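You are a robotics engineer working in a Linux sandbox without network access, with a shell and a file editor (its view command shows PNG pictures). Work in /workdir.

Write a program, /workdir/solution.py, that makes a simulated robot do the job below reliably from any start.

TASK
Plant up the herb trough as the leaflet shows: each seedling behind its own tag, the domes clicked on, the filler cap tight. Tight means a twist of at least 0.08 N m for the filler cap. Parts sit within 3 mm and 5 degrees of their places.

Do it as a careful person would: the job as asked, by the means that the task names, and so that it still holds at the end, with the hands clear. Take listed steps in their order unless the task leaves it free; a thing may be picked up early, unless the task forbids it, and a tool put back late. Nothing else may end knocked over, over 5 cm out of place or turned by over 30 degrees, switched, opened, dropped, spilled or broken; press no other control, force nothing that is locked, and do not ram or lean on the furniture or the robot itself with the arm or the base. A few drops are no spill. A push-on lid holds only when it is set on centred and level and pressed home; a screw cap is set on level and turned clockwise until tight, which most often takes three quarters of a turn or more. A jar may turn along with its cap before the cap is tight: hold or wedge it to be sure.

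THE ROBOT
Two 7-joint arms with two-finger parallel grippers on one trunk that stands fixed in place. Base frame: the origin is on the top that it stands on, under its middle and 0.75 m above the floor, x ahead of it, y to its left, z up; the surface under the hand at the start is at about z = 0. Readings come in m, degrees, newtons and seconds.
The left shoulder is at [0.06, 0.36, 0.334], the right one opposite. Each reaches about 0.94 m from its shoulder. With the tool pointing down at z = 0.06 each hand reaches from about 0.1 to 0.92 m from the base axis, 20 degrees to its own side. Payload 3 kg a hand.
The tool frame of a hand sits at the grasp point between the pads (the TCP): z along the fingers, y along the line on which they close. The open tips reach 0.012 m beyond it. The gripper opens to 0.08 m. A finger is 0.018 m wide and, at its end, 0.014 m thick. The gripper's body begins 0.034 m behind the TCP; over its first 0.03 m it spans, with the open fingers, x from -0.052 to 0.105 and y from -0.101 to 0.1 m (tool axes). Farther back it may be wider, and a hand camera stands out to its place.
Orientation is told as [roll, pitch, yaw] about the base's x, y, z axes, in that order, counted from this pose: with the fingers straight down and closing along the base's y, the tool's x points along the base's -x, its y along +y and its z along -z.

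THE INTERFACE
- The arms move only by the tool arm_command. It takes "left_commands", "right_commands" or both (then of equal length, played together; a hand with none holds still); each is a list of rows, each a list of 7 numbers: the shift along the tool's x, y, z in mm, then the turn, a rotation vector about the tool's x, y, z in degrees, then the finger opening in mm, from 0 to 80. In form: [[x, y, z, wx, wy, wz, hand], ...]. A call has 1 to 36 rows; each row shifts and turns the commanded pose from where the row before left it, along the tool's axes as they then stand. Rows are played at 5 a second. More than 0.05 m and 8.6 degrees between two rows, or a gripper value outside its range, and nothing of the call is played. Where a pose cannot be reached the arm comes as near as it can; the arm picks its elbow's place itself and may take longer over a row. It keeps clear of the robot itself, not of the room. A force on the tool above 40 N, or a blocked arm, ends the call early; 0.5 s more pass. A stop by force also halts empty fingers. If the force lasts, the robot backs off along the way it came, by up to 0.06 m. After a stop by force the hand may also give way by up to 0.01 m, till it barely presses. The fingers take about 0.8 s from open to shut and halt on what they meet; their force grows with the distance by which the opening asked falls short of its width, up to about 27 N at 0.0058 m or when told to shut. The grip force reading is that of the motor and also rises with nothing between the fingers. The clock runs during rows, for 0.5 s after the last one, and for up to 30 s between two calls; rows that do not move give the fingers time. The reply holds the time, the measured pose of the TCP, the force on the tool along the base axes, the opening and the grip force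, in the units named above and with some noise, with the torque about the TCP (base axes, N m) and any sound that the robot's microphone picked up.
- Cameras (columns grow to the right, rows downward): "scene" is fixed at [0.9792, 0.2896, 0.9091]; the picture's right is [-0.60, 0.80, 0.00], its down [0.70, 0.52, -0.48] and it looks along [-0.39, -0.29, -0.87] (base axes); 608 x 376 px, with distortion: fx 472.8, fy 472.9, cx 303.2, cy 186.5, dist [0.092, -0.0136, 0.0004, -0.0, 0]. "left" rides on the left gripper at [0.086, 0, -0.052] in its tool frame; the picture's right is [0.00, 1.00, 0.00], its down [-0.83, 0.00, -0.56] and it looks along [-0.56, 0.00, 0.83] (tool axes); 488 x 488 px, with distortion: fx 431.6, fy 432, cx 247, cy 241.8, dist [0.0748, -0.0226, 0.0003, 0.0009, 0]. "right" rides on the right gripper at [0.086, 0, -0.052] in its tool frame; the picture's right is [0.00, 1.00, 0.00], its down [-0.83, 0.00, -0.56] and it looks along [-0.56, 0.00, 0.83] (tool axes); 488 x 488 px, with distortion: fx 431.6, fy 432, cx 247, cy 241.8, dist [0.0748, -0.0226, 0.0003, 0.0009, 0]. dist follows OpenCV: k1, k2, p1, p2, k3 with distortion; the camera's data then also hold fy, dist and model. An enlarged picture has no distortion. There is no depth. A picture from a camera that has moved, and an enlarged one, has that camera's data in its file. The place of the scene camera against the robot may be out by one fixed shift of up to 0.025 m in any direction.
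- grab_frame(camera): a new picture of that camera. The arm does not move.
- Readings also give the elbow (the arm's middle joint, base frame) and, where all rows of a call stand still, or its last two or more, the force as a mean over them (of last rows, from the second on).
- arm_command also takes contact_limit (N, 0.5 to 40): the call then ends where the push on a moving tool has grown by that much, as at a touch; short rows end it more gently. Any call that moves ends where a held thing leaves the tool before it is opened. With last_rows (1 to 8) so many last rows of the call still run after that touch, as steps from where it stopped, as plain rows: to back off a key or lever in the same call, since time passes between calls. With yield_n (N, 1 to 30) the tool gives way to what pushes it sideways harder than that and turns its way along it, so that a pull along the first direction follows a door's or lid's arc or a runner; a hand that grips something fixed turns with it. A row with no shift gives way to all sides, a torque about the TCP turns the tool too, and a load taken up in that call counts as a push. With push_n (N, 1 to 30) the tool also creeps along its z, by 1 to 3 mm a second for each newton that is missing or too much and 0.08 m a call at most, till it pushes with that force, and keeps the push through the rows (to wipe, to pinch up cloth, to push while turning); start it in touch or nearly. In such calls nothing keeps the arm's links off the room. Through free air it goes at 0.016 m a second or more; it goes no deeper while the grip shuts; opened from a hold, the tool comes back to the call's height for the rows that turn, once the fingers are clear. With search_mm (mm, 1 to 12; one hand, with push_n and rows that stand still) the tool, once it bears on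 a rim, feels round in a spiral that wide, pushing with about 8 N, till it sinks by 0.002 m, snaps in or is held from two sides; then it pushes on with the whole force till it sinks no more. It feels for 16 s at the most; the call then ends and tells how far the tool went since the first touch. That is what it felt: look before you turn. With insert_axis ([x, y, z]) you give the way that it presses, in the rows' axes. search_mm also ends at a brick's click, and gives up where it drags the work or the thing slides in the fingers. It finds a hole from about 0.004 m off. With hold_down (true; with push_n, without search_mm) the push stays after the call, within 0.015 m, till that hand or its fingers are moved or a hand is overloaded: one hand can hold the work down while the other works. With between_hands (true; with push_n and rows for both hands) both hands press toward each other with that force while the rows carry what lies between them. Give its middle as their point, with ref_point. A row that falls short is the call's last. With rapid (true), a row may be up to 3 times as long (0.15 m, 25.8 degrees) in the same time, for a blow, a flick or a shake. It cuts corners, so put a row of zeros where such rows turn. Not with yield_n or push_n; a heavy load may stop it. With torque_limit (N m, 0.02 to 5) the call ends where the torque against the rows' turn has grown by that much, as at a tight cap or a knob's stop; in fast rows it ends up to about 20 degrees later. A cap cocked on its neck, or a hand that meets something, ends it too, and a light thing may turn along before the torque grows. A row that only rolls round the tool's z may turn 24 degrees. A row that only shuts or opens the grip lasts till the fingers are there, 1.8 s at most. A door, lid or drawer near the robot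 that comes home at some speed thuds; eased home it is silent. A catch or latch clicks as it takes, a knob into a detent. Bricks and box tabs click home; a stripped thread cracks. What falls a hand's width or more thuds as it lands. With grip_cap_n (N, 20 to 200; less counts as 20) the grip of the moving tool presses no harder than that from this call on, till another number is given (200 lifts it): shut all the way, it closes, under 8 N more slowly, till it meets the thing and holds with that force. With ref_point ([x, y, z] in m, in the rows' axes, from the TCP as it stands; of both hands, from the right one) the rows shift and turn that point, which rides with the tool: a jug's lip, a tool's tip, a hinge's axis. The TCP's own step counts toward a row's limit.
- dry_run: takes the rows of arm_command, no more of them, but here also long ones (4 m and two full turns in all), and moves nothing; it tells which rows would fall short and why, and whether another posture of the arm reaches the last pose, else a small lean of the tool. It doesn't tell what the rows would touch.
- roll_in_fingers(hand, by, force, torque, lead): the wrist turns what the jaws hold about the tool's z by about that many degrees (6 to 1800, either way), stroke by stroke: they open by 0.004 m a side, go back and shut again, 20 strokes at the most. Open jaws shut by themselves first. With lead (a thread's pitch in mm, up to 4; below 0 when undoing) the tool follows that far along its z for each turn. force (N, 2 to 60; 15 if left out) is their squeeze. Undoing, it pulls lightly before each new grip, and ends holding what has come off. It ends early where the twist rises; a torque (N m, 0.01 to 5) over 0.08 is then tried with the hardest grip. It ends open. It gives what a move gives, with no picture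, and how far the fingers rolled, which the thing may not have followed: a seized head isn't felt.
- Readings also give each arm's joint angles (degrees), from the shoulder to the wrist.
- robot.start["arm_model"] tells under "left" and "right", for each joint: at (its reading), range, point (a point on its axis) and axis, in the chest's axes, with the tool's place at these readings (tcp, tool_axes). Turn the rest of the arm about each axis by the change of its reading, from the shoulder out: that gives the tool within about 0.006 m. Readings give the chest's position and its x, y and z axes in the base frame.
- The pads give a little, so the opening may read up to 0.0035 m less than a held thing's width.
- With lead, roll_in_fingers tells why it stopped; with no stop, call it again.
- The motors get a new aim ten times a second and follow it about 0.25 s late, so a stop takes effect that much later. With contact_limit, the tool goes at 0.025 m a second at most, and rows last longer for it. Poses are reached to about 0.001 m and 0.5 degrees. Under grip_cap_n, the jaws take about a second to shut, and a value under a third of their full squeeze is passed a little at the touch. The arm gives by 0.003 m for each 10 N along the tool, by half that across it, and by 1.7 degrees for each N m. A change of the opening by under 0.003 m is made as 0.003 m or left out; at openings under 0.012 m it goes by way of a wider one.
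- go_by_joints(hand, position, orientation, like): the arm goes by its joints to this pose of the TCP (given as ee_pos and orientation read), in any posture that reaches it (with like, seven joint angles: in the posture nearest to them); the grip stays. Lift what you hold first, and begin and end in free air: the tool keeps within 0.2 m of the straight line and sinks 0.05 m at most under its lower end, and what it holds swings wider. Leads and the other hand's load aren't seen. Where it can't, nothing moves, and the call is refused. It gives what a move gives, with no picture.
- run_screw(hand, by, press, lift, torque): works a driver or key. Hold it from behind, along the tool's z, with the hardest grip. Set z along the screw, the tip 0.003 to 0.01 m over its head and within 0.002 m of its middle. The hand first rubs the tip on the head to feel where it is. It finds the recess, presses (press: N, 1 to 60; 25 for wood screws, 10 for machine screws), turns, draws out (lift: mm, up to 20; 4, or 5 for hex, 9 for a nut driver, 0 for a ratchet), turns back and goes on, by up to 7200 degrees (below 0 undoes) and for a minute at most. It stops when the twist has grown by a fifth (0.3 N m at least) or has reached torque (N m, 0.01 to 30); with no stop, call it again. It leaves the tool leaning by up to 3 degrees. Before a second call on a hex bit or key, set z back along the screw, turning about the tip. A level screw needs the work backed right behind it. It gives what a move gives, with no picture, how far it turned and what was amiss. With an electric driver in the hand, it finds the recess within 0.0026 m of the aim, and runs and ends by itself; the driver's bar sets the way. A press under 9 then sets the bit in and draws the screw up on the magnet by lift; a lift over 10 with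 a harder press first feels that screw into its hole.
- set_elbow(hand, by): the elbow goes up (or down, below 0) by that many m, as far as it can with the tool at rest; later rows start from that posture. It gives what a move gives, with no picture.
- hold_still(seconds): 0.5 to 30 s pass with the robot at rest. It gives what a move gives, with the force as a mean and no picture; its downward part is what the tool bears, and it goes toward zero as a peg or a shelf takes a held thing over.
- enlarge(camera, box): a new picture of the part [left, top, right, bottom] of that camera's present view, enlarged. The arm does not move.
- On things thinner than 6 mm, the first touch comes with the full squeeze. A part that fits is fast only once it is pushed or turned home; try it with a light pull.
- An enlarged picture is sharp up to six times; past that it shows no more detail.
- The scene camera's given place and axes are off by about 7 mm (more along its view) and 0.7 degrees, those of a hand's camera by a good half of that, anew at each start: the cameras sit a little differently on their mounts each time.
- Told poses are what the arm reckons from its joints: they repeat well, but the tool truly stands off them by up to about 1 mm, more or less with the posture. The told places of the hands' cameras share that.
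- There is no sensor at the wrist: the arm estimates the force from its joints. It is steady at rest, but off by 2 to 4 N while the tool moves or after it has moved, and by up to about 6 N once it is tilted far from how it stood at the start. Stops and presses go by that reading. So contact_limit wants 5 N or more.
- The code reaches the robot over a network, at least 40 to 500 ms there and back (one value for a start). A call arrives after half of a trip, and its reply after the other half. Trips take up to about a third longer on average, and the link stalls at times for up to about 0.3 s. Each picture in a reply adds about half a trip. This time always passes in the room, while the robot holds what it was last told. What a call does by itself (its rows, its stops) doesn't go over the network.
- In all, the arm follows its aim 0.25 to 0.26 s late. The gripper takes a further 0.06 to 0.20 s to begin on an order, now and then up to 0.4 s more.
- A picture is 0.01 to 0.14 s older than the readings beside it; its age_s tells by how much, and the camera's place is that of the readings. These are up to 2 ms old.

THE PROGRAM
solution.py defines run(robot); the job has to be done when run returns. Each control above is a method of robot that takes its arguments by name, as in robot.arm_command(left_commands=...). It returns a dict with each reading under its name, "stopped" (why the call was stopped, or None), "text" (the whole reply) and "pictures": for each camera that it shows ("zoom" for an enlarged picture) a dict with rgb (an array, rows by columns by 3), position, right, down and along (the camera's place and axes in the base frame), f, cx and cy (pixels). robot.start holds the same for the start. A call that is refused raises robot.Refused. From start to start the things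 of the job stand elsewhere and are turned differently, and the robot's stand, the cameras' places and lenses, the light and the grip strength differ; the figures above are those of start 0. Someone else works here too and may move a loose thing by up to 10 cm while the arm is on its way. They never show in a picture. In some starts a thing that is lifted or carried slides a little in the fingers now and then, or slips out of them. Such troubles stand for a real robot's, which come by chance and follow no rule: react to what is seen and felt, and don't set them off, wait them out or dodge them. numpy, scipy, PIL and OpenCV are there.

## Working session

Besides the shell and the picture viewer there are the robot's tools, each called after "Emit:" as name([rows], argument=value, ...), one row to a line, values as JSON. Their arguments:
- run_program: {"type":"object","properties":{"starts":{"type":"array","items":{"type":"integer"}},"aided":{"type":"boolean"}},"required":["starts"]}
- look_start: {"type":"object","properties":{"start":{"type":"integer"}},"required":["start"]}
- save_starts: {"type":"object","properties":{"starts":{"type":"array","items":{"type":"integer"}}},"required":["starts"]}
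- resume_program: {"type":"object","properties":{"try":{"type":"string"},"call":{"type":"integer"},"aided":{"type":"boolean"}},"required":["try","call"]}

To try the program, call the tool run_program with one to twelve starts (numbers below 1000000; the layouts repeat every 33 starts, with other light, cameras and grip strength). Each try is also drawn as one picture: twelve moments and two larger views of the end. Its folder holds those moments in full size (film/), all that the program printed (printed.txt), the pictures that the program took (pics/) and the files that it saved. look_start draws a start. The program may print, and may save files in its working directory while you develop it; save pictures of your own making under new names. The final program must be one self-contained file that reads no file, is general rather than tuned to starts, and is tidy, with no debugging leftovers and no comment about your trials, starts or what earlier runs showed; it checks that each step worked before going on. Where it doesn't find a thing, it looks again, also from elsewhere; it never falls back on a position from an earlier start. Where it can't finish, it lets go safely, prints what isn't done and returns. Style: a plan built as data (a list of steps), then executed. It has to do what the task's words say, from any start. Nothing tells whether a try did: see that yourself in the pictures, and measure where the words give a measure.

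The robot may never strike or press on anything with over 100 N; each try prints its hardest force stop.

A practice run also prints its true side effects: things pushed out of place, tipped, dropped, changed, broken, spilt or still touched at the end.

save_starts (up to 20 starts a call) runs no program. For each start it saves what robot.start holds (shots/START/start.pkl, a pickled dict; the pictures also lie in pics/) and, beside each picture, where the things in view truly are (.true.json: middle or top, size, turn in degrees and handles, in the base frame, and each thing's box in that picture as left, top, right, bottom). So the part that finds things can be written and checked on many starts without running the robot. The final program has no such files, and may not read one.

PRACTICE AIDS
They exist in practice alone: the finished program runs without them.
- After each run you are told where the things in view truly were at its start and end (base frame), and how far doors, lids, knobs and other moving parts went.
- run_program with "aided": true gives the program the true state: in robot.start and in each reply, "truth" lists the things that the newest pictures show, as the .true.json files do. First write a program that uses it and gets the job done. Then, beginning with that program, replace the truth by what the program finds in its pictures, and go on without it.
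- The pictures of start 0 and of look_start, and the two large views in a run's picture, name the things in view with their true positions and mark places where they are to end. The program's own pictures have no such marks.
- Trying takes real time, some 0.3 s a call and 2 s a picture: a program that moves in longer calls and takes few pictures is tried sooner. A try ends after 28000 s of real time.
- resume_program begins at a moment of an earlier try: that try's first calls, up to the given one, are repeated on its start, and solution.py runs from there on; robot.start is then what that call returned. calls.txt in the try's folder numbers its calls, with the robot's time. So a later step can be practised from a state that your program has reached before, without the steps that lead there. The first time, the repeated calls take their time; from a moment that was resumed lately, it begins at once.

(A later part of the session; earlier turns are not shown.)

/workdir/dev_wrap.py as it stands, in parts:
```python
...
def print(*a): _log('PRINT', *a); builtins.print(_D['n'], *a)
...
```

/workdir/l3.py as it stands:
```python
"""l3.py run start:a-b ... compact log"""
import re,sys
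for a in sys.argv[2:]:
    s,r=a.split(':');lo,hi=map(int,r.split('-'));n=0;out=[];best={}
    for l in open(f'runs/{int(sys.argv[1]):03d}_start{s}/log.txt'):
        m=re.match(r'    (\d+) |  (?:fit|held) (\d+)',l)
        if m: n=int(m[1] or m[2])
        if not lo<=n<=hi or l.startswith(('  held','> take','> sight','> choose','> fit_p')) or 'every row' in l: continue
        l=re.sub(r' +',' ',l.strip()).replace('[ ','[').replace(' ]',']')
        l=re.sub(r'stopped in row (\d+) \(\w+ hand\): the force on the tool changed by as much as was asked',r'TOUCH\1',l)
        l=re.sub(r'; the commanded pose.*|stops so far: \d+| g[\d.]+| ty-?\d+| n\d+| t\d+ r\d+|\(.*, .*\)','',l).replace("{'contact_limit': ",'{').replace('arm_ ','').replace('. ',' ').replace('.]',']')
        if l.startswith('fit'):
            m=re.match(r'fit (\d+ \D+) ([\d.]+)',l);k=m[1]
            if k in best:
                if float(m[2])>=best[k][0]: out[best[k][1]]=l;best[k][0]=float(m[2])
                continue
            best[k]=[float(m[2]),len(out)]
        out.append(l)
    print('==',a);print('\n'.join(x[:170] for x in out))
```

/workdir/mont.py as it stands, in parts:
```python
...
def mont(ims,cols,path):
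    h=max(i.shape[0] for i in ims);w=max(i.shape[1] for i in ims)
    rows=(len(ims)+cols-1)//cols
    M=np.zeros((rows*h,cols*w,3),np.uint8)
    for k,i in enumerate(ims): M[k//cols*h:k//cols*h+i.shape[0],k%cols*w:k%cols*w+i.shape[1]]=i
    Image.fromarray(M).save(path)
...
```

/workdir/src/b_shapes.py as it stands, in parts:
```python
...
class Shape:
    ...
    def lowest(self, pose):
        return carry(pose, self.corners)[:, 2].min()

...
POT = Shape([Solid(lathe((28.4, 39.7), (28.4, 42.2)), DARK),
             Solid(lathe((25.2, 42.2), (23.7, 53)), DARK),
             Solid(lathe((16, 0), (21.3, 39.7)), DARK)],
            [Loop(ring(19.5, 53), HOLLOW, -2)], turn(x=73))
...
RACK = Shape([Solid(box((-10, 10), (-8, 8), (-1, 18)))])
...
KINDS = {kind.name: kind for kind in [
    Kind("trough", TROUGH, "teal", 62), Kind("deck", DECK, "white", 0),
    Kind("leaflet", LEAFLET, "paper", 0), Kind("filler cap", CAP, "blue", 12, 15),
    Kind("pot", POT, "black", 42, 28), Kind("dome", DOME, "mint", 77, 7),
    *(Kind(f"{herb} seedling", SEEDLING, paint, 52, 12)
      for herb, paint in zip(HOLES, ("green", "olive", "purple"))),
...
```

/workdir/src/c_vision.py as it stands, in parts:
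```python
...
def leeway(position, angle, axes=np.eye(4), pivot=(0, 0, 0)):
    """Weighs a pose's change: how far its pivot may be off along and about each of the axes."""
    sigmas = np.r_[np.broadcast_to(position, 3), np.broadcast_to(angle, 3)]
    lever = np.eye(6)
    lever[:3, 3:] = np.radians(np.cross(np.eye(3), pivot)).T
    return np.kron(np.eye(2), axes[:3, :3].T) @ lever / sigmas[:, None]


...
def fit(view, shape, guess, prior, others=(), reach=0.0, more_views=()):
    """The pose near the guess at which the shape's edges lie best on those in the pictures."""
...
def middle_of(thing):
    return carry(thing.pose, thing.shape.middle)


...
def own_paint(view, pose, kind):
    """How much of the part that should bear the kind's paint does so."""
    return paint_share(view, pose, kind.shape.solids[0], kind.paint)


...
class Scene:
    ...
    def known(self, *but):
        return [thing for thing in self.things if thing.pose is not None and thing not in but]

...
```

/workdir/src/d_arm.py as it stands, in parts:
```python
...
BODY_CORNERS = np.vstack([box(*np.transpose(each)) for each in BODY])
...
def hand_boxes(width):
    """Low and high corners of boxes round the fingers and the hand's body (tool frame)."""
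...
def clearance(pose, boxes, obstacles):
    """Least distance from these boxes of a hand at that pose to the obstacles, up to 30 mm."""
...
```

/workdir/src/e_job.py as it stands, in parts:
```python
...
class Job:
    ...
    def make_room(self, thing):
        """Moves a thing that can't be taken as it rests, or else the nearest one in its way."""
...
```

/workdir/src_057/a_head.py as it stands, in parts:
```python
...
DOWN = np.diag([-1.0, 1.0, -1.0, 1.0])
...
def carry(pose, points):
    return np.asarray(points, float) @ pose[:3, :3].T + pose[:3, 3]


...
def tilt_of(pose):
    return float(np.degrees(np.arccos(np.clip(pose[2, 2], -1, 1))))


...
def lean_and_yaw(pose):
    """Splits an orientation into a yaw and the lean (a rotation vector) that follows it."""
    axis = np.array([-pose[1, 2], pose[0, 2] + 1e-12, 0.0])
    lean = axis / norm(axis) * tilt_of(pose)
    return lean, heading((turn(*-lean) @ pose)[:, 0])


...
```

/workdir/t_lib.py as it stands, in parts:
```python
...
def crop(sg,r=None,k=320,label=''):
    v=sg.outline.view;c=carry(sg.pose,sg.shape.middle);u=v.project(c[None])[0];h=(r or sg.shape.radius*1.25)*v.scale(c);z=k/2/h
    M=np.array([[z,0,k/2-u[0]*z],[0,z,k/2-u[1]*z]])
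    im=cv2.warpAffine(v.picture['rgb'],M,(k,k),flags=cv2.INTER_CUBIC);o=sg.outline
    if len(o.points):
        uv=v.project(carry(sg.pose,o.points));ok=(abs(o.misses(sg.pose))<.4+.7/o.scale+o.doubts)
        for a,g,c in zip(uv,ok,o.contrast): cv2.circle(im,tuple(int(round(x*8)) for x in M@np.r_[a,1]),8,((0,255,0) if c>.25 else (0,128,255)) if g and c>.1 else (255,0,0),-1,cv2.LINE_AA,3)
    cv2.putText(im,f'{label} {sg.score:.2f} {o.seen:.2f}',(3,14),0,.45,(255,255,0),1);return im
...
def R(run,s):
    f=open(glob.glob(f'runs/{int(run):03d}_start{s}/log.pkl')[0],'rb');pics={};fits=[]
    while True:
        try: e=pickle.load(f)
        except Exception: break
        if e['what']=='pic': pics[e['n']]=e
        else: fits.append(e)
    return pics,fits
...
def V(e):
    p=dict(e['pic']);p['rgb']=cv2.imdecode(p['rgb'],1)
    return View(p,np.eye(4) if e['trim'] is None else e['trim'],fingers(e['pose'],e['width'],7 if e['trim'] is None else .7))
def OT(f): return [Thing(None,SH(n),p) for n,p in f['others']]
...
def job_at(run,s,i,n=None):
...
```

Emit:
run_program(starts=[1,3,8,12,17,24,20,27], aided=true)

```text
start 1: the program ran to its end; ended at 2619 s after 1207 calls; force stops 0; side effects: none; picture: runs/067_start1/film.png
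truly, at the start (base frame, m): herb trough middle [0.511, -0.012, 0.031], turned 94.0 degrees; pot deck middle [0.495, -0.427, 0.025], turned 17.0 degrees; wick pot middle [0.666, -0.019, 0.027], turned -61.0 degrees; basil seedling middle [0.539, 0.303, 0.036], turned 81.0 degrees; basil tag middle [0.632, 0.374, 0.025], turned 81.0 degrees; wick pot middle [0.535, -0.285, 0.032], turned 95.0 degrees; chive seedling middle [0.546, 0.395, 0.038], turned -113.0 degrees; chive tag middle [0.605, 0.206, 0.025], turned 81.0 degrees; wick pot middle [0.449, -0.279, 0.032], turned 68.0 degrees; red kale seedling middle [0.526, 0.219, 0.035], turned 81.0 degrees; red kale tag middle [0.618, 0.29, 0.025], turned 81.0 degrees; filler cap middle [0.529, -0.217, 0.013], turned 95.0 degrees; clear dome middle [0.432, 0.234, 0.047], turned 81.0 degrees; clear dome middle [0.445, 0.318, 0.047], turned 81.0 degrees; clear dome middle [0.459, 0.402, 0.047], turned 81.0 degrees; parts tray middle [0.529, 0.304, 0.012], turned 81.0 degrees
truly, at the end (base frame, m): herb trough middle [0.511, -0.012, 0.031], turned 94.0 degrees; pot deck middle [0.511, -0.012, 0.067], turned 94.0 degrees; wick pot middle [0.41, -0.13, 0.027], turned -59.0 degrees; basil seedling middle [0.539, 0.303, 0.036], turned 81.0 degrees; basil tag middle [0.555, -0.099, 0.07], turned 94.0 degrees; wick pot middle [0.535, -0.285, 0.032], turned 95.0 degrees; chive seedling middle [0.546, 0.395, 0.038], turned -113.0 degrees; chive tag middle [0.55, -0.03, 0.07], turned -86.0 degrees; wick pot middle [0.449, -0.279, 0.032], turned 68.0 degrees; red kale seedling middle [0.46, 0.23, 0.035], turned 58.0 degrees; red kale tag middle [0.469, 0.147, 0.002], turned -176.0 degrees; filler cap middle [0.529, -0.217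, 0.013], turned 95.0 degrees; clear dome middle [0.649, 0.101, 0.042], turned -13.0 degrees; clear dome middle [0.445, 0.318, 0.047], turned 81.0 degrees; clear dome middle [0.459, 0.402, 0.047], turned 81.0 degrees; orange walking shorts middle [0.259, 0.672, 0.028], its own corners (two of the hem, then the upper outer ends) [[0.222, 0.696, 0.001], [0.229, 0.602, 0.001], [0.215, 0.589, 0.044], [0.194, 0.715, 0.011]], the middle of its top edge [0.249, 0.589, 0.051], 22% lying open
76 DEV DROP 8 front z42
79 basil tag: dropped
221 basil tag: the basil tag is out of reach
292 DEV DROP 9 front z56
295 chive tag: dropped
328 chive tag: the chive tag has slipped out of the fingers
355 chive tag: the chive tag has slipped out of the fingers
429 DEV DROP 10 left z56
432 red kale tag: dropped
641 red kale tag: the red kale tag is out of reach
824 red kale tag: the red kale tag is out of reach
1008 red kale tag: the red kale tag is out of reach
1204 red kale tag: the red kale tag is out of reach
1205 FAILED 10
1207 All done.

start 3: the program ran to its end; ended at 3852 s after 1509 calls; force stops 1, the hardest at 56 N; side effects: none; picture: runs/067_start3/film.png
truly, at the start (base frame, m): herb trough middle [0.456, -0.047, 0.031], turned 84.0 degrees; pot deck middle [0.484, -0.424, 0.025], turned -177.0 degrees; wick pot middle [0.574, -0.235, 0.032], turned 152.0 degrees; basil seedling middle [0.523, 0.258, 0.036], turned 82.0 degrees; basil tag middle [0.615, 0.331, 0.025], turned 82.0 degrees; wick pot middle [0.478, -0.318, 0.032], turned 93.0 degrees; chive seedling middle [0.536, 0.343, 0.038], turned 82.0 degrees; chive tag middle [0.59, 0.163, 0.025], turned 82.0 degrees; wick pot middle [0.384, -0.311, 0.032], turned -94.0 degrees; red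 kale seedling middle [0.511, 0.174, 0.035], turned 82.0 degrees; red kale tag middle [0.602, 0.247, 0.025], turned 82.0 degrees; filler cap middle [0.459, -0.249, 0.013], turned 128.0 degrees; clear dome middle [0.417, 0.188, 0.047], turned 82.0 degrees; clear dome middle [0.429, 0.272, 0.047], turned 82.0 degrees; clear dome middle [0.442, 0.356, 0.047], turned 82.0 degrees; parts tray middle [0.513, 0.26, 0.012], turned 82.0 degrees
truly, at the end (base frame, m): 
72 DEV DROP 8 left z44
75 basil tag: dropped
217 basil tag: the dome is not where it was
377 basil tag: the basil tag is out of reach
538 basil tag: the basil tag is out of reach
700 basil tag: the basil tag is out of reach
701 FAILED 8
740 DEV DROP 9 front z46
743 chive tag: dropped
906 chive tag: the chive tag is out of reach
1065 chive tag: the chive tag is out of reach
1224 chive tag: the chive tag is out of reach
1383 chive tag: the chive tag is out of reach
1384 FAILED 9
1402 DEV DROP 10 front z48
1405 red kale tag: dropped
1465 red kale tag: the red kale tag is out of reach
1478 red kale tag: the red kale tag is out of reach
1492 red kale tag: stopped in row 23 (right hand): the force on the tool passed its limit at 56 N (the readings are from after the stop); the commanded pose is now the measured one
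1505 red kale tag: the red kale tag is out of reach
1506 FAILED 10
1509 All done.

start 8: the program ran to its end; ended at 555 s after 235 calls; force stops 0; side effects: none; picture: runs/067_start8/film.png
truly, at the start (base frame, m): herb trough middle [0.544, -0.035, 0.031], turned 80.0 degrees; pot deck middle [0.442, -0.47, 0.023], turned -162.0 degrees; wick pot middle [0.627, -0.305, 0.032], turned -111.0 degrees; basil seedling middle [0.566, 0.293, 0.036], turned 93.0 degrees; basil tag middle [0.642, 0.381, 0.025], turned 93.0 degrees; wick pot middle [0.532, -0.309, 0.032], turned 82.0 degrees; chive seedling middle [0.562, 0.378, 0.038], turned 93.0 degrees; chive tag middle [0.649, 0.211, 0.025], turned 93.0 degrees; wick pot middle [0.443, -0.296, 0.032], turned 82.0 degrees; red kale seedling middle [0.569, 0.208, 0.035], turned 93.0 degrees; red kale tag middle [0.646, 0.296, 0.025], turned 93.0 degrees; filler cap middle [0.542, -0.24, 0.013], turned 82.0 degrees; clear dome middle [0.475, 0.204, 0.047], turned 93.0 degrees; clear dome middle [0.471, 0.289, 0.047], turned 93.0 degrees; clear dome middle [0.467, 0.373, 0.047], turned 93.0 degrees; herb trough leaflet middle [0.231, -0.054, 0.133], turned 80.0 degrees
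truly, at the end (base frame, m): herb trough middle [0.544, -0.035, 0.031], turned 80.0 degrees; pot deck middle [0.543, -0.035, 0.067], turned 80.0 degrees; wick pot middle [0.544, 0.015, 0.048], turned 45.0 degrees; basil seedling middle [0.566, 0.293, 0.036], turned 93.0 degrees; wick pot middle [0.52, -0.123, 0.048], turned 90.0 degrees; chive seedling middle [0.562, 0.378, 0.038], turned 93.0 degrees; chive tag middle [0.649, 0.211, 0.025], turned 93.0 degrees; wick pot middle [0.532, -0.053, 0.048], turned 121.0 degrees; red kale seedling middle [0.569, 0.208, 0.035], turned 93.0 degrees; filler cap middle [0.542, -0.24, 0.013], turned 82.0 degrees; clear dome middle [0.475, 0.204, 0.047], turned 93.0 degrees; clear dome middle [0.471, 0.289, 0.047], turned 93.0 degrees; clear dome middle [0.467, 0.373, 0.047], turned 93.0 degrees; orange walking shorts middle [0.29, 0.642, 0.028], its own corners (two of the hem, then the upper outer ends) [[0.254, 0.667, 0.001], [0.258, 0.573, 0.001], [0.244, 0.56, 0.044], [0.227, 0.688, 0.011]], the middle of its top edge [0.278, 0.56, 0.051], 22% lying open; folded shorts middle [0.566, 0.667, 0.024], turned 88.0 degrees; folded shorts middle [0.586, 0.681, 0.008], turned 86.0 degrees
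72 DEV DROP 2 0.75
73 pot: dropped
121 DEV DROP 3 0.38
122 pot: dropped
165 DEV DROP 4 0.47
166 pot: dropped
235 All done.

start 12: the program ran to its end; ended at 910 s after 306 calls; force stops 0; side effects: none; picture: runs/067_start12/film.png
truly, at the start (base frame, m): herb trough middle [0.503, -0.052, 0.031], turned 80.0 degrees; pot deck middle [0.407, -0.454, 0.025], turned -179.0 degrees; wick pot middle [0.581, -0.338, 0.032], turned 84.0 degrees; basil seedling middle [0.536, 0.293, 0.036], turned 83.0 degrees; basil tag middle [0.626, 0.367, 0.025], turned 83.0 degrees; wick pot middle [0.492, -0.329, 0.032], turned 84.0 degrees; chive seedling middle [0.562, 0.373, 0.038], turned 173.0 degrees; chive tag middle [0.605, 0.199, 0.025], turned 83.0 degrees; wick pot middle [0.641, -0.13, 0.027], turned 162.0 degrees; red kale seedling middle [0.526, 0.208, 0.035], turned 83.0 degrees; red kale tag middle [0.615, 0.283, 0.025], turned 83.0 degrees; filler cap middle [0.499, -0.26, 0.013], turned 84.0 degrees; clear dome middle [0.431, 0.22, 0.047], turned 83.0 degrees; clear dome middle [0.442, 0.304, 0.047], turned 83.0 degrees; clear dome middle [0.452, 0.389, 0.047], turned 83.0 degrees; parts tray middle [0.526, 0.294, 0.012], turned 83.0 degrees
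truly, at the end (base frame, m): herb trough middle [0.503, -0.052, 0.031], turned 80.0 degrees; pot deck middle [0.504, -0.052, 0.067], turned 80.0 degrees; wick pot middle [0.511, -0.054, 0.103], turned 132.0 degrees; basil seedling middle [0.536, 0.293, 0.036], turned 83.0 degrees; basil tag middle [0.626, 0.367, 0.025], turned 83.0 degrees; wick pot middle [0.492, -0.071, 0.048], turned 40.0 degrees; chive seedling middle [0.562, 0.373, 0.038], turned 173.0 degrees; chive tag middle [0.605, 0.199, 0.025], turned 83.0 degrees; wick pot middle [0.48, -0.14, 0.048], turned 106.0 degrees; red kale seedling middle [0.526, 0.208, 0.035], turned 83.0 degrees; red kale tag middle [0.615, 0.283, 0.025], turned 83.0 degrees; filler cap middle [0.499, -0.26, 0.013], turned 84.0 degrees; clear dome middle [0.431, 0.22, 0.047], turned 83.0 degrees; clear dome middle [0.442, 0.304, 0.047], turned 83.0 degrees; clear dome middle [0.452, 0.389, 0.047], turned 83.0 degrees; orange walking shorts middle [0.303, 0.646, 0.028], its own corners (two of the hem, then the upper outer ends) [[0.268, 0.673, 0.001], [0.267, 0.578, 0.001], [0.252, 0.567, 0.044], [0.242, 0.695, 0.011]], the middle of its top edge [0.286, 0.564, 0.051], 22% lying open
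74 DEV DROP 2 0.65
75 pot: dropped
132 DEV DROP 3 0.38
133 pot: dropped
178 DEV DROP 4 0.76
179 pot: dropped
253 pot: the pot is out of reach
269 pot: the pot is out of reach
286 pot: the pot is out of reach
303 pot: the pot is out of reach
306 Not done: pot, basil seedling, chive seedling, red kale seedling, basil tag, chive tag, red kale tag, dome, dome, dome

start 17: the program ran to its end; ended at 716 s after 247 calls; force stops 0; side effects: none; picture: runs/067_start17/film.png
truly, at the start (base frame, m): herb trough middle [0.526, -0.058, 0.031], turned 76.0 degrees; pot deck middle [0.466, -0.509, 0.023], turned -178.0 degrees; wick pot middle [0.416, -0.342, 0.032], turned -125.0 degrees; basil seedling middle [0.583, 0.267, 0.036], turned 85.0 degrees; basil tag middle [0.67, 0.345, 0.025], turned 85.0 degrees; wick pot middle [0.504, -0.338, 0.032], turned 89.0 degrees; chive seedling middle [0.602, 0.357, 0.038], turned 142.0 degrees; chive tag middle [0.655, 0.176, 0.025], turned 85.0 degrees; wick pot middle [0.713, -0.105, 0.027], turned 128.0 degrees; red kale seedling middle [0.575, 0.183, 0.035], turned 85.0 degrees; red kale tag middle [0.663, 0.26, 0.025], turned 85.0 degrees; filler cap middle [0.505, -0.269, 0.013], turned 89.0 degrees; clear dome middle [0.481, 0.191, 0.047], turned 85.0 degrees; clear dome middle [0.488, 0.276, 0.047], turned 85.0 degrees; clear dome middle [0.496, 0.36, 0.047], turned 85.0 degrees; parts tray middle [0.573, 0.268, 0.012], turned 85.0 degrees
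truly, at the end (base frame, m): herb trough middle [0.526, -0.058, 0.031], turned 76.0 degrees; pot deck middle [0.526, -0.059, 0.067], turned 76.0 degrees; wick pot middle [0.387, -0.208, 0.023], turned 42.0 degrees; basil seedling middle [0.583, 0.267, 0.036], turned 85.0 degrees; basil tag middle [0.67, 0.345, 0.025], turned 85.0 degrees; wick pot middle [0.514, -0.076, 0.048], turned 177.0 degrees; chive seedling middle [0.602, 0.357, 0.038], turned 142.0 degrees; chive tag middle [0.655, 0.176, 0.025], turned 85.0 degrees; wick pot middle [0.497, -0.144, 0.048], turned 102.0 degrees; red kale seedling middle [0.575, 0.183, 0.035], turned 85.0 degrees; red kale tag middle [0.663, 0.26, 0.025], turned 85.0 degrees; filler cap middle [0.505, -0.27, 0.013], turned 89.0 degrees; clear dome middle [0.481, 0.191, 0.047], turned 85.0 degrees; clear dome middle [0.488, 0.276, 0.047], turned 85.0 degrees; clear dome middle [0.496, 0.36, 0.047], turned 85.0 degrees; orange walking shorts middle [0.342, 0.636, 0.028], its own corners (two of the hem, then the upper outer ends) [[0.308, 0.663, 0.001], [0.306, 0.569, 0.001], [0.291, 0.557, 0.044], [0.282, 0.685, 0.011]], the middle of its top edge [0.325, 0.555, 0.051], 22% lying open
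70 DEV DROP 2 0.83
71 pot: dropped
119 DEV DROP 3 0.40
120 pot: dropped
174 DEV DROP 4 0.47
175 pot: dropped
193 pot: the pot is out of reach
209 pot: the pot is out of reach
226 pot: the pot is out of reach
243 pot: the pot is out of reach
247 Not done: pot, basil seedling, chive seedling, red kale seedling, basil tag, chive tag, red kale tag, dome, dome, dome

start 24: the program ran to its end; ended at 606 s after 232 calls; force stops 0; side effects: none; picture: runs/067_start24/film.png
truly, at the start (base frame, m): herb trough middle [0.513, -0.056, 0.031], turned 90.0 degrees; pot deck middle [0.469, -0.448, 0.025], turned 7.0 degrees; wick pot middle [0.672, -0.444, 0.032], turned -52.0 degrees; basil seedling middle [0.564, 0.257, 0.036], turned 88.0 degrees; basil tag middle [0.648, 0.339, 0.025], turned 88.0 degrees; wick pot middle [0.546, -0.343, 0.032], turned 93.0 degrees; chive seedling middle [0.568, 0.342, 0.038], turned 88.0 degrees; chive tag middle [0.641, 0.169, 0.025], turned 88.0 degrees; wick pot middle [0.445, -0.29, 0.032], turned -59.0 degrees; red kale seedling middle [0.559, 0.158, 0.035], turned 0.0 degrees; red kale tag middle [0.644, 0.254, 0.025], turned 88.0 degrees; filler cap middle [0.535, -0.269, 0.013], turned -92.0 degrees; clear dome middle [0.466, 0.176, 0.047], turned 88.0 degrees; clear dome middle [0.469, 0.261, 0.047], turned 88.0 degrees; clear dome middle [0.473, 0.346, 0.047], turned 88.0 degrees; parts tray middle [0.554, 0.258, 0.012], turned 88.0 degrees
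truly, at the end (base frame, m): herb trough middle [0.513, -0.056, 0.031], turned 90.0 degrees; pot deck middle [0.513, -0.056, 0.067], turned 90.0 degrees; wick pot middle [0.506, -0.005, 0.048], turned -129.0 degrees; basil seedling middle [0.564, 0.257, 0.036], turned 88.0 degrees; basil tag middle [0.648, 0.339, 0.025], turned 88.0 degrees; wick pot middle [0.505, -0.076, 0.048], turned 76.0 degrees; chive seedling middle [0.568, 0.342, 0.038], turned 88.0 degrees; chive tag middle [0.641, 0.169, 0.025], turned 88.0 degrees; wick pot middle [0.504, -0.146, 0.048], turned 177.0 degrees; red kale seedling middle [0.559, 0.158, 0.035], turned 0.0 degrees; red kale tag middle [0.644, 0.254, 0.025], turned 88.0 degrees; filler cap middle [0.535, -0.269, 0.013], turned -92.0 degrees; clear dome middle [0.466, 0.176, 0.047], turned 88.0 degrees; clear dome middle [0.469, 0.261, 0.047], turned 88.0 degrees; clear dome middle [0.473, 0.346, 0.047], turned 88.0 degrees; orange walking shorts middle [0.276, 0.617, 0.028], its own corners (two of the hem, then the upper outer ends) [[0.239, 0.64, 0.001], [0.246, 0.546, 0.001], [0.232, 0.533, 0.044], [0.21, 0.659, 0.011]], the middle of its top edge [0.267, 0.534, 0.051], 22% lying open
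73 DEV DROP 2 0.57
74 pot: dropped
146 DEV DROP 3 0.78
147 pot: dropped
195 DEV DROP 4 0.52
196 pot: dropped
232 All done.

start 20: the program ran to its end; ended at 732 s after 299 calls; force stops 0; side effects: none; picture: runs/067_start20/film.png
truly, at the start (base frame, m): herb trough middle [0.542, -0.095, 0.031], turned 104.0 degrees; pot deck middle [0.585, -0.526, 0.024], turned 9.0 degrees; wick pot middle [0.685, -0.226, 0.027], turned -44.0 degrees; basil seedling middle [0.553, 0.246, 0.036], turned 86.0 degrees; basil tag middle [0.638, 0.326, 0.025], turned 86.0 degrees; wick pot middle [0.569, -0.377, 0.032], turned 94.0 degrees; chive seedling middle [0.565, 0.348, 0.038], turned -177.0 degrees; chive tag middle [0.627, 0.156, 0.025], turned 86.0 degrees; wick pot middle [0.383, -0.36, 0.027], turned 100.0 degrees; red kale seedling middle [0.547, 0.161, 0.035], turned 86.0 degrees; red kale tag middle [0.632, 0.241, 0.025], turned 86.0 degrees; filler cap middle [0.564, -0.308, 0.013], turned 94.0 degrees; clear dome middle [0.452, 0.167, 0.047], turned 86.0 degrees; clear dome middle [0.458, 0.252, 0.047], turned 86.0 degrees; clear dome middle [0.463, 0.336, 0.047], turned 86.0 degrees; parts tray middle [0.543, 0.246, 0.012], turned 86.0 degrees
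truly, at the end (base frame, m): herb trough middle [0.542, -0.095, 0.031], turned 104.0 degrees; pot deck middle [0.542, -0.096, 0.067], turned 104.0 degrees; wick pot middle [0.523, -0.05, 0.048], turned 165.0 degrees; basil seedling middle [0.553, 0.246, 0.036], turned 86.0 degrees; basil tag middle [0.638, 0.326, 0.025], turned 86.0 degrees; wick pot middle [0.556, -0.185, 0.048], turned 107.0 degrees; chive seedling middle [0.565, 0.348, 0.038], turned -177.0 degrees; chive tag middle [0.627, 0.156, 0.025], turned 86.0 degrees; wick pot middle [0.539, -0.117, 0.048], turned 87.0 degrees; red kale seedling middle [0.547, 0.161, 0.035], turned 86.0 degrees; red kale tag middle [0.632, 0.241, 0.025], turned 86.0 degrees; filler cap middle [0.564, -0.308, 0.013], turned 94.0 degrees; clear dome middle [0.452, 0.167, 0.047], turned 86.0 degrees; clear dome middle [0.458, 0.252, 0.047], turned 86.0 degrees; clear dome middle [0.463, 0.336, 0.047], turned 86.0 degrees; folded shorts middle [0.525, 0.617, 0.024], turned 92.0 degrees
80 DEV DROP 2 right z48
83 pot: dropped
125 DEV DROP 3 front z48
128 pot: dropped
175 pot: the pot is not where it was
232 DEV DROP 4 left z48
235 pot: dropped
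299 All done.

start 27: the program ran to its end; ended at 651 s after 259 calls; force stops 0; side effects: none; picture: runs/067_start27/film.png
truly, at the start (base frame, m): herb trough middle [0.498, 0.043, 0.031], turned 94.0 degrees; pot deck middle [0.426, -0.356, 0.024], turned -8.0 degrees; wick pot middle [0.412, -0.21, 0.032], turned 176.0 degrees; basil seedling middle [0.489, 0.363, 0.036], turned 98.0 degrees; basil tag middle [0.556, 0.458, 0.025], turned 98.0 degrees; wick pot middle [0.524, -0.227, 0.032], turned 93.0 degrees; chive seedling middle [0.477, 0.447, 0.038], turned 98.0 degrees; chive tag middle [0.58, 0.289, 0.025], turned 98.0 degrees; wick pot middle [0.615, -0.151, 0.032], turned 95.0 degrees; red kale seedling middle [0.484, 0.285, 0.035], turned -11.0 degrees; red kale tag middle [0.568, 0.374, 0.025], turned 98.0 degrees; filler cap middle [0.52, -0.158, 0.013], turned 93.0 degrees; clear dome middle [0.406, 0.265, 0.047], turned 98.0 degrees; clear dome middle [0.395, 0.349, 0.047], turned 98.0 degrees; clear dome middle [0.383, 0.434, 0.047], turned 98.0 degrees; parts tray middle [0.479, 0.361, 0.012], turned 98.0 degrees
truly, at the end (base frame, m): herb trough middle [0.498, 0.043, 0.031], turned 94.0 degrees; pot deck middle [0.497, 0.044, 0.067], turned 94.0 degrees; wick pot middle [0.496, -0.046, 0.048], turned -124.0 degrees; basil seedling middle [0.489, 0.363, 0.036], turned 98.0 degrees; basil tag middle [0.556, 0.458, 0.025], turned 98.0 degrees; wick pot middle [0.491, 0.023, 0.048], turned 151.0 degrees; chive seedling middle [0.477, 0.447, 0.038], turned 98.0 degrees; chive tag middle [0.58, 0.289, 0.025], turned 98.0 degrees; wick pot middle [0.486, 0.094, 0.048], turned 26.0 degrees; red kale seedling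 middle [0.484, 0.285, 0.035], turned -11.0 degrees; red kale tag middle [0.568, 0.374, 0.025], turned 98.0 degrees; filler cap middle [0.52, -0.158, 0.013], turned 93.0 degrees; clear dome middle [0.406, 0.265, 0.047], turned 98.0 degrees; clear dome middle [0.395, 0.349, 0.047], turned 98.0 degrees; clear dome middle [0.383, 0.434, 0.047], turned 98.0 degrees; folded shorts middle [0.434, 0.745, 0.024], turned 97.0 degrees
77 DEV DROP 2 front z48
80 pot: dropped
128 DEV DROP 3 left z68
131 pot: dropped
192 DEV DROP 4 right z60
195 pot: dropped
259 All done.
```

```bash
cd /workdir; python l3.py 67 3:1476-1497 | cut -c1-220; grep -n "^    1492 " runs/067_start3/log.txt | cut -c1-600; grep "scene leaflet" runs/067_start3/log.txt
```

```text
== 3:1476-1497
1477 r 22 [565.1 -54.7 269] [-0.2 19.6 46.5] F [-1.1 1.1 -0.1] w79.9 j2
1479 r 3 [576.9 -42.6 315.9] [-0.2 19.6 46.5] F [-1.6 1 -0.2] w79.9 j2
1480 r 8 [488.1 -21.6 248.9] [0.3 34 38.6] F [-0.9 1.2 -0.4] w79.9 j4
fit 1481 deck 1.00 1.00 [456.8 -47.8 60.3] y84.4 l[0.1 0.1] d [-0 -0.1 -0.2]
SAVE c1481
1482 r 7 [580.4 -38.8 236] [0.2 24.4 31.4] F [-2 0.6 -1.3] w79.9 j1
> inspect red kale tag
1484 r 9 [610.3 -7.8 186] [-0.2 34.7 46.3] F [-2 0.6 -1.7] w79.9 j2
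1486 r 25 [602.5 -77.8 155.5] [0.5 0.6 121.4] F [-0.2 2.2 -0.4] w79.9 j17
1488 r 33 [541.7 -18.9 154.8] [0 0.1 -28.6] F [0.1 2.7 0.8] w79.9 j-5
1490 r 22 [566 -55.5 268.8] [0 20 46.3] F [-2.3 1.6 0] w79.9 j3
fit 1485 red kale tag 0.92 1.00 [580.4 -39.9 37.9] y-26.9 l[-20.2 178.8] d [-0 0 0]
> make_room red kale tag
> coax chive tag
> coax chive tag
> coax chive tag
> coax chive tag
> coax chive tag
> coax chive tag
> coax chive tag
1492 r 23 [517.9 -134.8 67.2] [0.2 35.2 -14.4] F [-3.2 -0.5 2.6] w0.0 j-4 , the hardest at 56 N | stopped in row 23 (right hand): the force on the tool passed its limit a
PRINT red kale tag: stopped in row 23 (right hand): the force on the tool passed its limit at 56 N (the readings are from after the stop)
> recover
1493 r 3 [546 -142.1 107.8] [0.3 35.1 -14.4] F [-2.2 0.9 0.3] w0.0 j-4 , the hardest at 56 N
1494 r 20 [489.1 -20.4 248.6] [0 34.1 38] F [0.3 0.9 -0.9] w79.9 j5 , the hardest at 56 N
fit 1495 deck 1.00 1.00 [456.8 -47.8 60.3] y84.4 l[0.1 0.1] d [0 -0 -0.1]
SAVE c1495
1496 r 7 [580 -38.4 235.5] [-0.2 24.6 31.3] F [-3.5 1.3 0.7] w79.9 j2 , the hardest at 56 N
> inspect red kale tag
3281:    1492 arm_ r 23  [ 517.9 -134.8   67.2] [  0.2  35.2 -14.4] F [-3.2 -0.5  2.6] w0.0 g0.3 j-4 stops so far: 1, the hardest at 56 N | stopped in row 23 (right hand): the force on the tool passed its limit at 56 N (the readings are from after the stop); the commanded pose is now the measured one
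  scene leaflet [180.1 -47.2  -0. ] y-87.8 l[ 1.8 -0.2]
```

```bash
cd /workdir && for s in 12 17; do c=$(ls runs/067_start$s | grep statec | sed 's/state//;s/.pkl//' | sort -k1.2n | tail -1); echo $s $c; python t_why.py 67 $s $c pot | cut -c1-150; done
```

```text
12 c289
[498.03 -11.9   47.65] 111.36108647187716 [228.07 -48.25  -0.02] [[450.0, -420.0], [400.0, -340.0], [490.0, -380.0], [580.0, -340.0], [400.0, -280.0],
   right at9 lean-90 strain0.04 tilt21 low76 room-5.1 deck er179
   left at9 lean-90 strain0.85 tilt21 low76 room-5.1 deck er179
   right at9 lean-120 strain0.06 tilt13 low67 room-5.6 deck er173
   right at45.5 lean45 strain1.57 tilt69 low-52 room-22.9 trough er13
   right at45.5 lean-45 strain1.57 tilt69 low-7 room-22.9 trough er13
   left at45.5 lean45 strain0.12 tilt69 low-52 room-22.9 trough er190
   right at10 lean-75 strain0.10 tilt36 low56 room-4.3 trough er157
   left at10 lean-75 strain0.85 tilt36 low56 room-4.3 trough er190
   right at10 lean90 strain0.99 tilt21 low51 room-5.1 deck er179
   right at17 lean105 strain0.99 tilt6 low79 room-3.9 trough er181
   left at17 lean105 strain0.08 tilt6 low79 room-3.9 trough er165
   right at17 lean-105 strain0.04 tilt6 low83 room-3.9 trough er181
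   right at44.5 lean-58 strain1.10 tilt54 low13 room-21.0 trough er58
   left at44.5 lean-58 strain0.82 tilt54 low13 room-21.0 trough er190
   right at44.5 lean58 strain0.98 tilt54 low-25 room-21.0 trough er80
   right at44.5 lean-58 strain0.98 tilt54 low21 room-21.0 trough er80
   left at44.5 lean-58 strain0.82 tilt54 low21 room-21.0 trough er190
   right at44.5 lean58 strain1.10 tilt54 low-32 room-21.0 trough er58
17 c229
[522.36 -10.69  30.74] 13.850565481989277 [216.11 -58.22  -0.1 ] [[470.0, -460.0], [510.0, -420.0], [690.0, -140.0], [700.0, -70.0], [660.0, -190.0], 
   right at9 lean-90 strain0.10 tilt78 low-79 room-37.5 leaflet er83
   left at9 lean-90 strain0.63 tilt78 low-79 room-37.5 leaflet er21
   right at9 lean-90 strain0.05 tilt80 low-82 room-47.3 trough er90
   right at45.5 lean15 strain0.97 tilt22 low61 room-3.8 deck er167
   left at45.5 lean15 strain0.07 tilt22 low61 room-3.8 deck er190
   right at45.5 lean-15 strain0.05 tilt22 low60 room-3.8 deck er167
   right at10 lean-60 strain0.32 tilt47 low-24 room-18.3 leaflet er64
   left at10 lean-60 strain0.30 tilt47 low-24 room-18.3 leaflet er50
   right at10 lean60 strain0.41 tilt47 low18 room-18.3 leaflet er64
   right at17 lean75 strain0.15 tilt69 low-5 room-23.0 trough er42
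   left at17 lean75 strain0.83 tilt69 low-5 room-23.0 trough er54
   right at17 lean-75 strain0.67 tilt69 low-58 room-23.0 trough er42
   right at44.5 lean0 strain0.03 tilt14 low67 room-4.5 deck er164
   left at44.5 lean0 strain0.85 tilt14 low67 room-4.5 deck er190
   right at44.5 lean0 strain0.02 tilt14 low61 room-4.8 deck er161
   right at44.5 lean0 strain1.08 tilt14 low67 room-4.5 deck er164
   left at44.5 lean0 strain0.08 tilt14 low67 room-4.5 deck er190
   right at44.5 lean0 strain1.36 tilt14 low61 room-4.8 deck er161
```

```bash
cd /workdir && grep -n "scene chive tag" runs/067_start3/log.txt | tail -3; python - <<'EOF'
from t_lib import *
job=job_at(67,3,'c1481',1491)
for t in job.scene.things:
    if 'tag' in t.kind.name and t.shape is not RACK and t.pose is not None: print(t.kind.name,middle_of(t),tilt_of(t.pose),t.shape.lowest(t.pose))
pics,_=R(67,3)
for n in sorted(pics)[::-1]:
    if pics[n]['truth']: print(n,[(t['name'],t['centre'],t['tilt']) for t in pics[n]['truth'] if 'tag' in t['name']]);break
EOF
python l3.py 67 17:174-195 | grep -v go_b | cut -c1-170;  python l3.py 67 12:178-255 | grep -v "go_b\|^[0-9]" | cut -c1-170
```

```text
23:  scene chive tag [585.8 163.4   6. ] y82.3 l[0.1 0.3]
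1601:  scene chive tag [ 542.4 -148.1    0.4] y-93.6 l[ -5.  -78.1]
1602:  scene chive tag [592.3 162.3   6.1] y82.1 l[-0.  0.]
basil tag [520.   109.82   6.09] 103.40932814567513 -4.2027123561440245
chive tag [ 524.38 -145.97    8.  ] 87.23842041265374 4.665369113151925
red kale tag [580.56 -40.16  17.47] 178.73005004516622 -1.9344852281918818
1398 [('basil tag', [0.521, 0.112, 0.01], 103), ('chive tag', [0.523, -0.147, 0.002], 90), ('red kale tag', [0.604, 0.247, 0.07], 0)]
== 17:174-195
fit 174 pot 0.86 0.91 [416.4 -343.2 49.5] y129.7 l[0.1 -0.3] d [-0.5 -0.1 0.1] ERR [0.2 -0.3 -0] tt0
> set_in right pot
PRINT DEV DROP 4 0.47
175 r 33 [530.9 -9.3 143.9] [0.1 -14.9 106.6] F [-0.6 3.8 -0.6] w0.0 j7 heard: thud
PRINT pot: dropped
> recover
176 r 4 [531 -9.5 193.5] [0.1 -14.9 106.6] F [-1.1 2.6 -1.3] w0.0 j7
fit 177 pot 0.13 0.64 [530.1 -7.4 134.1] y106.6 l[-0.1 -0.1] d [0.1 -0 0.2] ERR [16 68.6 112.6] tt0
178 r 26 [562.2 -36 248.1] [0.2 34.7 32.9] F [-1.4 4.5 1.9] w80.0 j-7
fit 179 deck 1.00 0.68 [526.8 -59 60.6] y76.4 l[0 -0] d [0.2 -0.3 0.1] ERR [0.8 0 0.6] tt0
SAVE c179
180 r 5 [563.1 17.9 236.3] [0 34 36.9] F [0.2 0.6 -0.3] w80.0 j-5
scene pot None
missing ['pot']
182 r 9 [470 -50.6 323] [-0.1 14 36.7] F [-0.3 3.3 -1.3] w80.0 j-8
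missing ['pot']
184 r 7 [505.9 -26.1 410.2] [0 24.3 36.5] F [-2.4 1.5 1] w80.0 j-7
missing ['pot']
> inspect pot
186 r 10 [556.9 27.4 254.9] [0.2 35.2 52.2] F [0.7 3 1.4] w80.0 j-4
188 r 25 [555.7 -42.2 224.9] [0.2 -0.1 127.1] F [-0.5 1.7 -1.1] w80.0 j5
190 r 33 [489.4 10.6 225.7] [0.4 0.1 -23] F [0.2 1.7 -0.6] w80.0 j-4
192 r 22 [516 -24.4 337.5] [-0.2 19.9 52] F [0.2 2.2 0.2] w80.0 j-3
fit 187 pot 0.78 0.19 [516.6 -14 4.9] y43.2 l[-5.1 13.3] d [0.7 -0.4 0] ERR [8.6 64.3 -17.4] tt0
> make_room pot
PRINT pot: the pot is out of reach
> recover
194 r 11 [561.4 -35.5 248.8] [0.7 34.1 33] F [-0.7 1.5 0.4] w80.0 j-5
fit 195 deck 1.00 0.79 [526.9 -58.6 60.6] y76.4 l[-0 -0] d [0.1 0.4 -0] ERR [0.9 0.4 0.6] tt0
SAVE c195
== 12:178-255
fit 178 pot 0.89 0.77 [582.2 -337.9 50.3] y55.0 l[0 0.1] d [0.7 -0.3 -0] ERR [1.2 0 -0.2] tt0
> set_in right pot
PRINT DEV DROP 4 0.76
PRINT pot: dropped
> recover
fit 181 pot 0.13 0.63 [505.6 -2.4 130.9] y110.1 l[-0.2 -0] d [0 0.1 1.2] ERR [-5.4 51.7 54.4] tt10
fit 183 deck 0.99 0.68 [504.7 -52.1 61] y79.7 l[0 0.1] d [-0.1 -0.1 0.2] ERR [0.7 -0.1 1] tt0
SAVE c183
scene pot None
missing ['pot']
scene pot [514.6 -49.9 76.1] y-0.3 l[8.7 -3.7]
> inspect pot
fit 191 pot 0.79 1.00 [512.4 -49.7 77.1] y18.4 l[9.5 -1.9] d [-0 -0 -0] ERR [0.6 -0 0.2] tt10
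scene pot None
scene red kale tag [617.7 281.4 6] y83.2 l[-0.4 -3.2]
missing ['pot']
missing ['pot']
missing ['pot']
scene pot [524.5 -31.1 55.1] y-22.5 l[26.2 -9.2]
scene pot None
missing ['pot']
missing ['pot']
missing ['pot']
> inspect pot
fit 246 pot 0.76 0.12 [491.8 -21.1 4.9] y118.7 l[-18.6 13.2] d [-17 35.5 -9.3] ERR [5.7 58.3 -18.7] tt0
> make_room pot
PRINT pot: the pot is out of reach
> recover
fit 255 deck 0.97 0.79 [504.9 -52.3 60.8] y79.8 l[0 0.1] d [0.2 -0.1 -0.2] ERR [0.9 -0.3 0.8] tt0
SAVE c255
```

```bash
cd /workdir && cat > t_t.py <<'EOF'
from t_lib import *
ims=[]
for s,lo,hi in ((17,176,193),(12,180,200),(12,240,253)):
    pics,fits=R(67,s)
    fs=[f for f in fits if lo<=f['n']<=hi and f['ctx']=='inspect']
    g=max(fs,key=lambda f:f['score']);ns=[n for n in sorted(pics) if n>=g['n']][:4]
    for n in ns:
        v=V(pics[n]);sg=fit(v,POT,g['pose'],leeway(.01,.01),OT(g))
        ims.append(crop(sg,r=85,k=330,label=f"{s} {n} p{own_paint(v,g['pose'],KINDS['pot']):.2f}"))
mont(ims,4,'v/a.png')
EOF
python t_t.py
```

```text
(no output)
```

View /workdir/v/a.png

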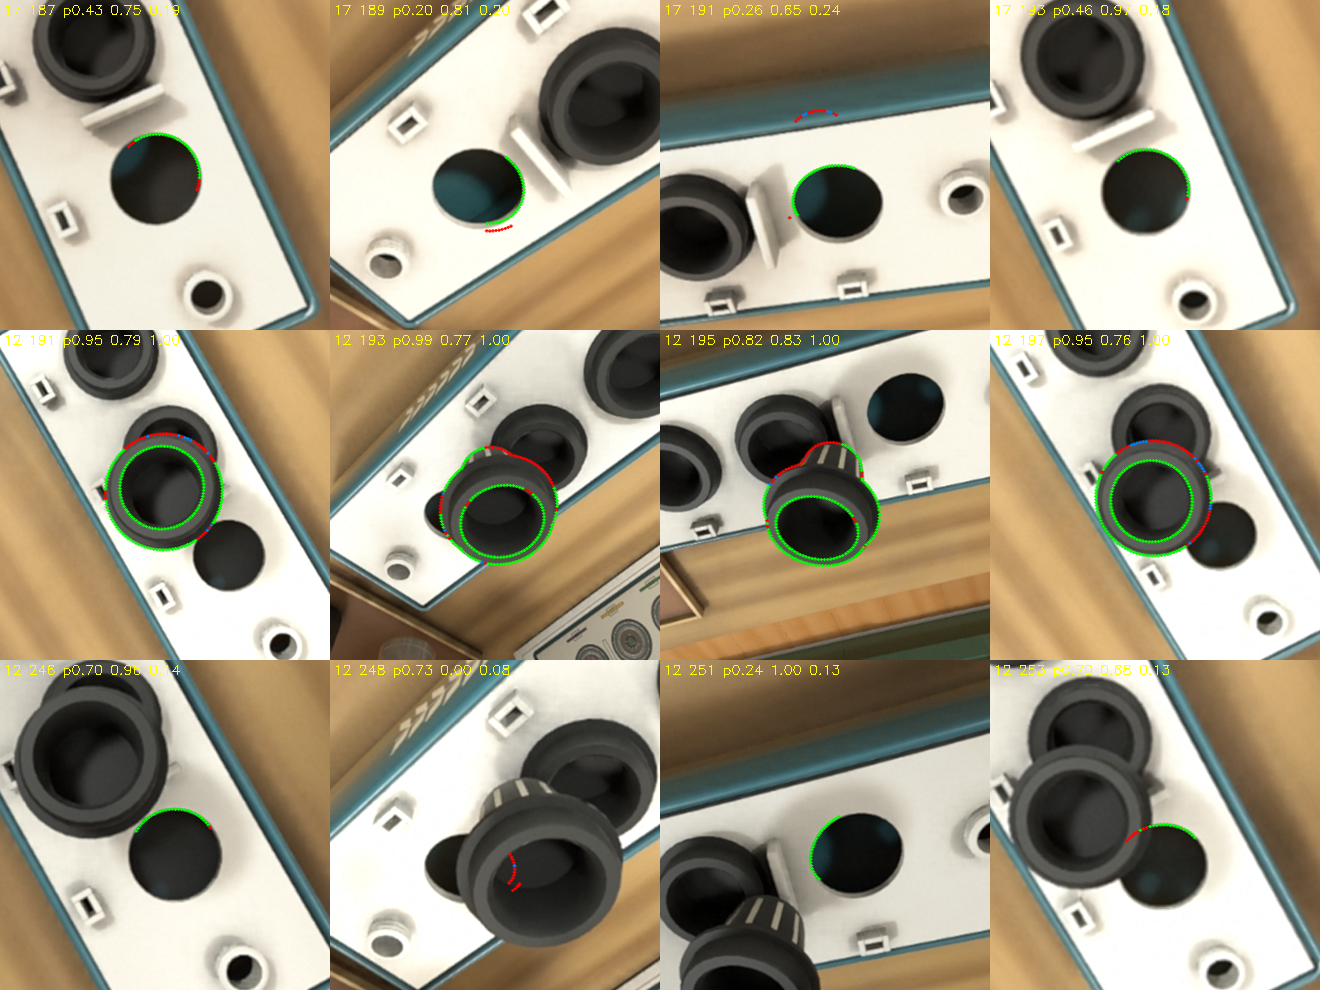

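```bash
cd /workdir && cat > t_t.py <<'EOF'
from t_lib import *
job=job_at(67,3,'c1481',1491);sc=job.scene
pics,_=R(67,3);arm=job.arms[1];arm.pose=pics[1491]['pose'];arm.joints[2]=0
th=[t for t in sc.things if t.kind.name=='red kale tag'][0]
def move(*goals):
    for g in goals: print('goal',g[:3,3],lean_and_yaw(g@DOWN))
    route=arm.route(goals,45.,ease=True)
    for k,p in enumerate(route):
        r=min((clearance(p,hand_boxes(0),carry(o.pose,o.shape.skin)),o.kind.name) for o in sc.known())
        if k>len(route)-8: print(k+1,p[:3,3],r,'low',carry(p,BODY_CORNERS)[:,2].min())
    raise SystemExit
arm.move=move
job.make_room(th)
EOF
python t_t.py; sed -n '1490,1494p' runs/067_start3/calls.txt; ls runs/067_start3/pics | tail -4; python l3.py 67 3:1405-1466 | grep -A7 "coax" | grep -v "^> coax\|^--" | cut -c1-170 | head -40
```

```text
goal [566.25 -55.15 268.48] (array([-14.45,  13.85,   0.  ]), 46.24625771863423)
goal [ 517.73 -134.29   86.76] (array([ 9.06, 33.81,  0.  ]), -14.999999999995323)
goal [ 517.73 -134.29   41.76] (array([ 9.06, 33.81,  0.  ]), -14.999999999995323)
16 [ 522.84 -125.95  105.92] (np.float64(30.0), 'basil seedling') low 112.7690917511961
17 [ 520.65 -129.52   97.71] (np.float64(27.466459189876446), 'trough') low 103.43518221424918
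18 [ 519.04 -132.15   91.69] (np.float64(21.425462468131155), 'trough') low 96.59260116747036
19 [ 518.06 -133.75   88.  ] (np.float64(17.846769374591513), 'trough') low 92.4176974967282
20 [ 517.73 -134.29   86.76] (np.float64(16.68076917845556), 'trough') low 91.0146040598769
21 [ 517.49 -134.22   64.12] (np.float64(1.6789495416563227), 'trough') low 68.45532793200684
22 [ 517.25 -134.15   41.48] (np.float64(0.19201618569280754), 'trough') low 45.89572857268121
1490 3772.4 s arm_command
1491 3772.7 s grab_frame
1492 3795.7 s arm_command
1493 3797.1 s arm_command
1494 3802.4 s arm_command
995_right.json
995_right.png
997_right.json
997_right.png
PRINT red kale tag: the red kale tag is out of reach
> recover
1466 r 3 [577.5 -42.5 315.8] [-0.2 19.9 46.4] F [0.9 1 0.5] w79.9 j4
```

```bash
cd /workdir && cat t_cx.py; python t_cx.py 67 3 740-906 | cut -c1-170 | head -70; python l3.py 67 3:740-906 | grep "^>" | grep -v "inspect\|recover" | uniq -c | head -30
```

```text
"""t_cx.py run start [n]: coax moves"""
import re,sys,subprocess
L=subprocess.run(['python','l3.py',sys.argv[1],sys.argv[2]+':'+(sys.argv[3] if len(sys.argv)>3 else '0-9999')],capture_output=True,text=True).stdout.split('\n')
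for i,l in enumerate(L):
    if '{5}' in l: print(l[:120]);print(L[i+1][:120])
    if l.startswith('> make_room'): print(L[i-1][:120])
    if l.startswith(('> pick','PRINT')): print(l[:100])
PRINT DEV DROP 9 front z46
PRINT chive tag: dropped
fit 754 chive tag 0.80 1.00 [542.8 -148.2 1.1] y-92.2 l[-5.2 -88.1] d [-0 0 0] ERR [0.9 -0.1 -0.3] tt90
> pick right pot at45.5 lean0
fit 784 chive tag 0.78 1.00 [543 -148.6 0.9] y-92.8 l[-5.5 -88] d [1.7 -0.1 4.1] ERR [1 -0.5 -0.5] tt90
> pick right pot at45.5 lean0
fit 813 chive tag 0.80 1.00 [542.8 -148.4 0.8] y-92.8 l[-5.4 -88.8] d [-0 -0 0] ERR [0.8 -0.3 -0.8] tt90
> pick right pot at45.5 lean0
fit 842 chive tag 0.79 1.00 [543 -148.6 0.8] y-92.7 l[-5.4 -87.7] d [-0 0 -0] ERR [1.1 -0.5 -0.5] tt90
> pick right pot at45.5 lean0
fit 871 chive tag 0.79 1.00 [542.8 -148.5 0.8] y-92.7 l[-5.5 -88.3] d [0 0 0] ERR [0.8 -0.4 -0.7] tt90
> pick right pot at45.5 lean0
PRINT chive tag: the chive tag is out of reach
      1 > make_room chive tag
      5 > coax chive tag
      1 > pick right pot at45.5 lean0
      1 > set_down right
      1 > make_room chive tag
      1 > coax chive tag
      1 > pick right pot at45.5 lean0
      1 > set_down right
      1 > make_room chive tag
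      3 > coax chive tag
      1 > pick right pot at45.5 lean0
      1 > set_down right
      1 > make_room chive tag
      1 > pick right pot at45.5 lean0
      1 > set_down right
      1 > make_room chive tag
      2 > coax chive tag
      1 > pick right pot at45.5 lean0
      1 > set_down right
```

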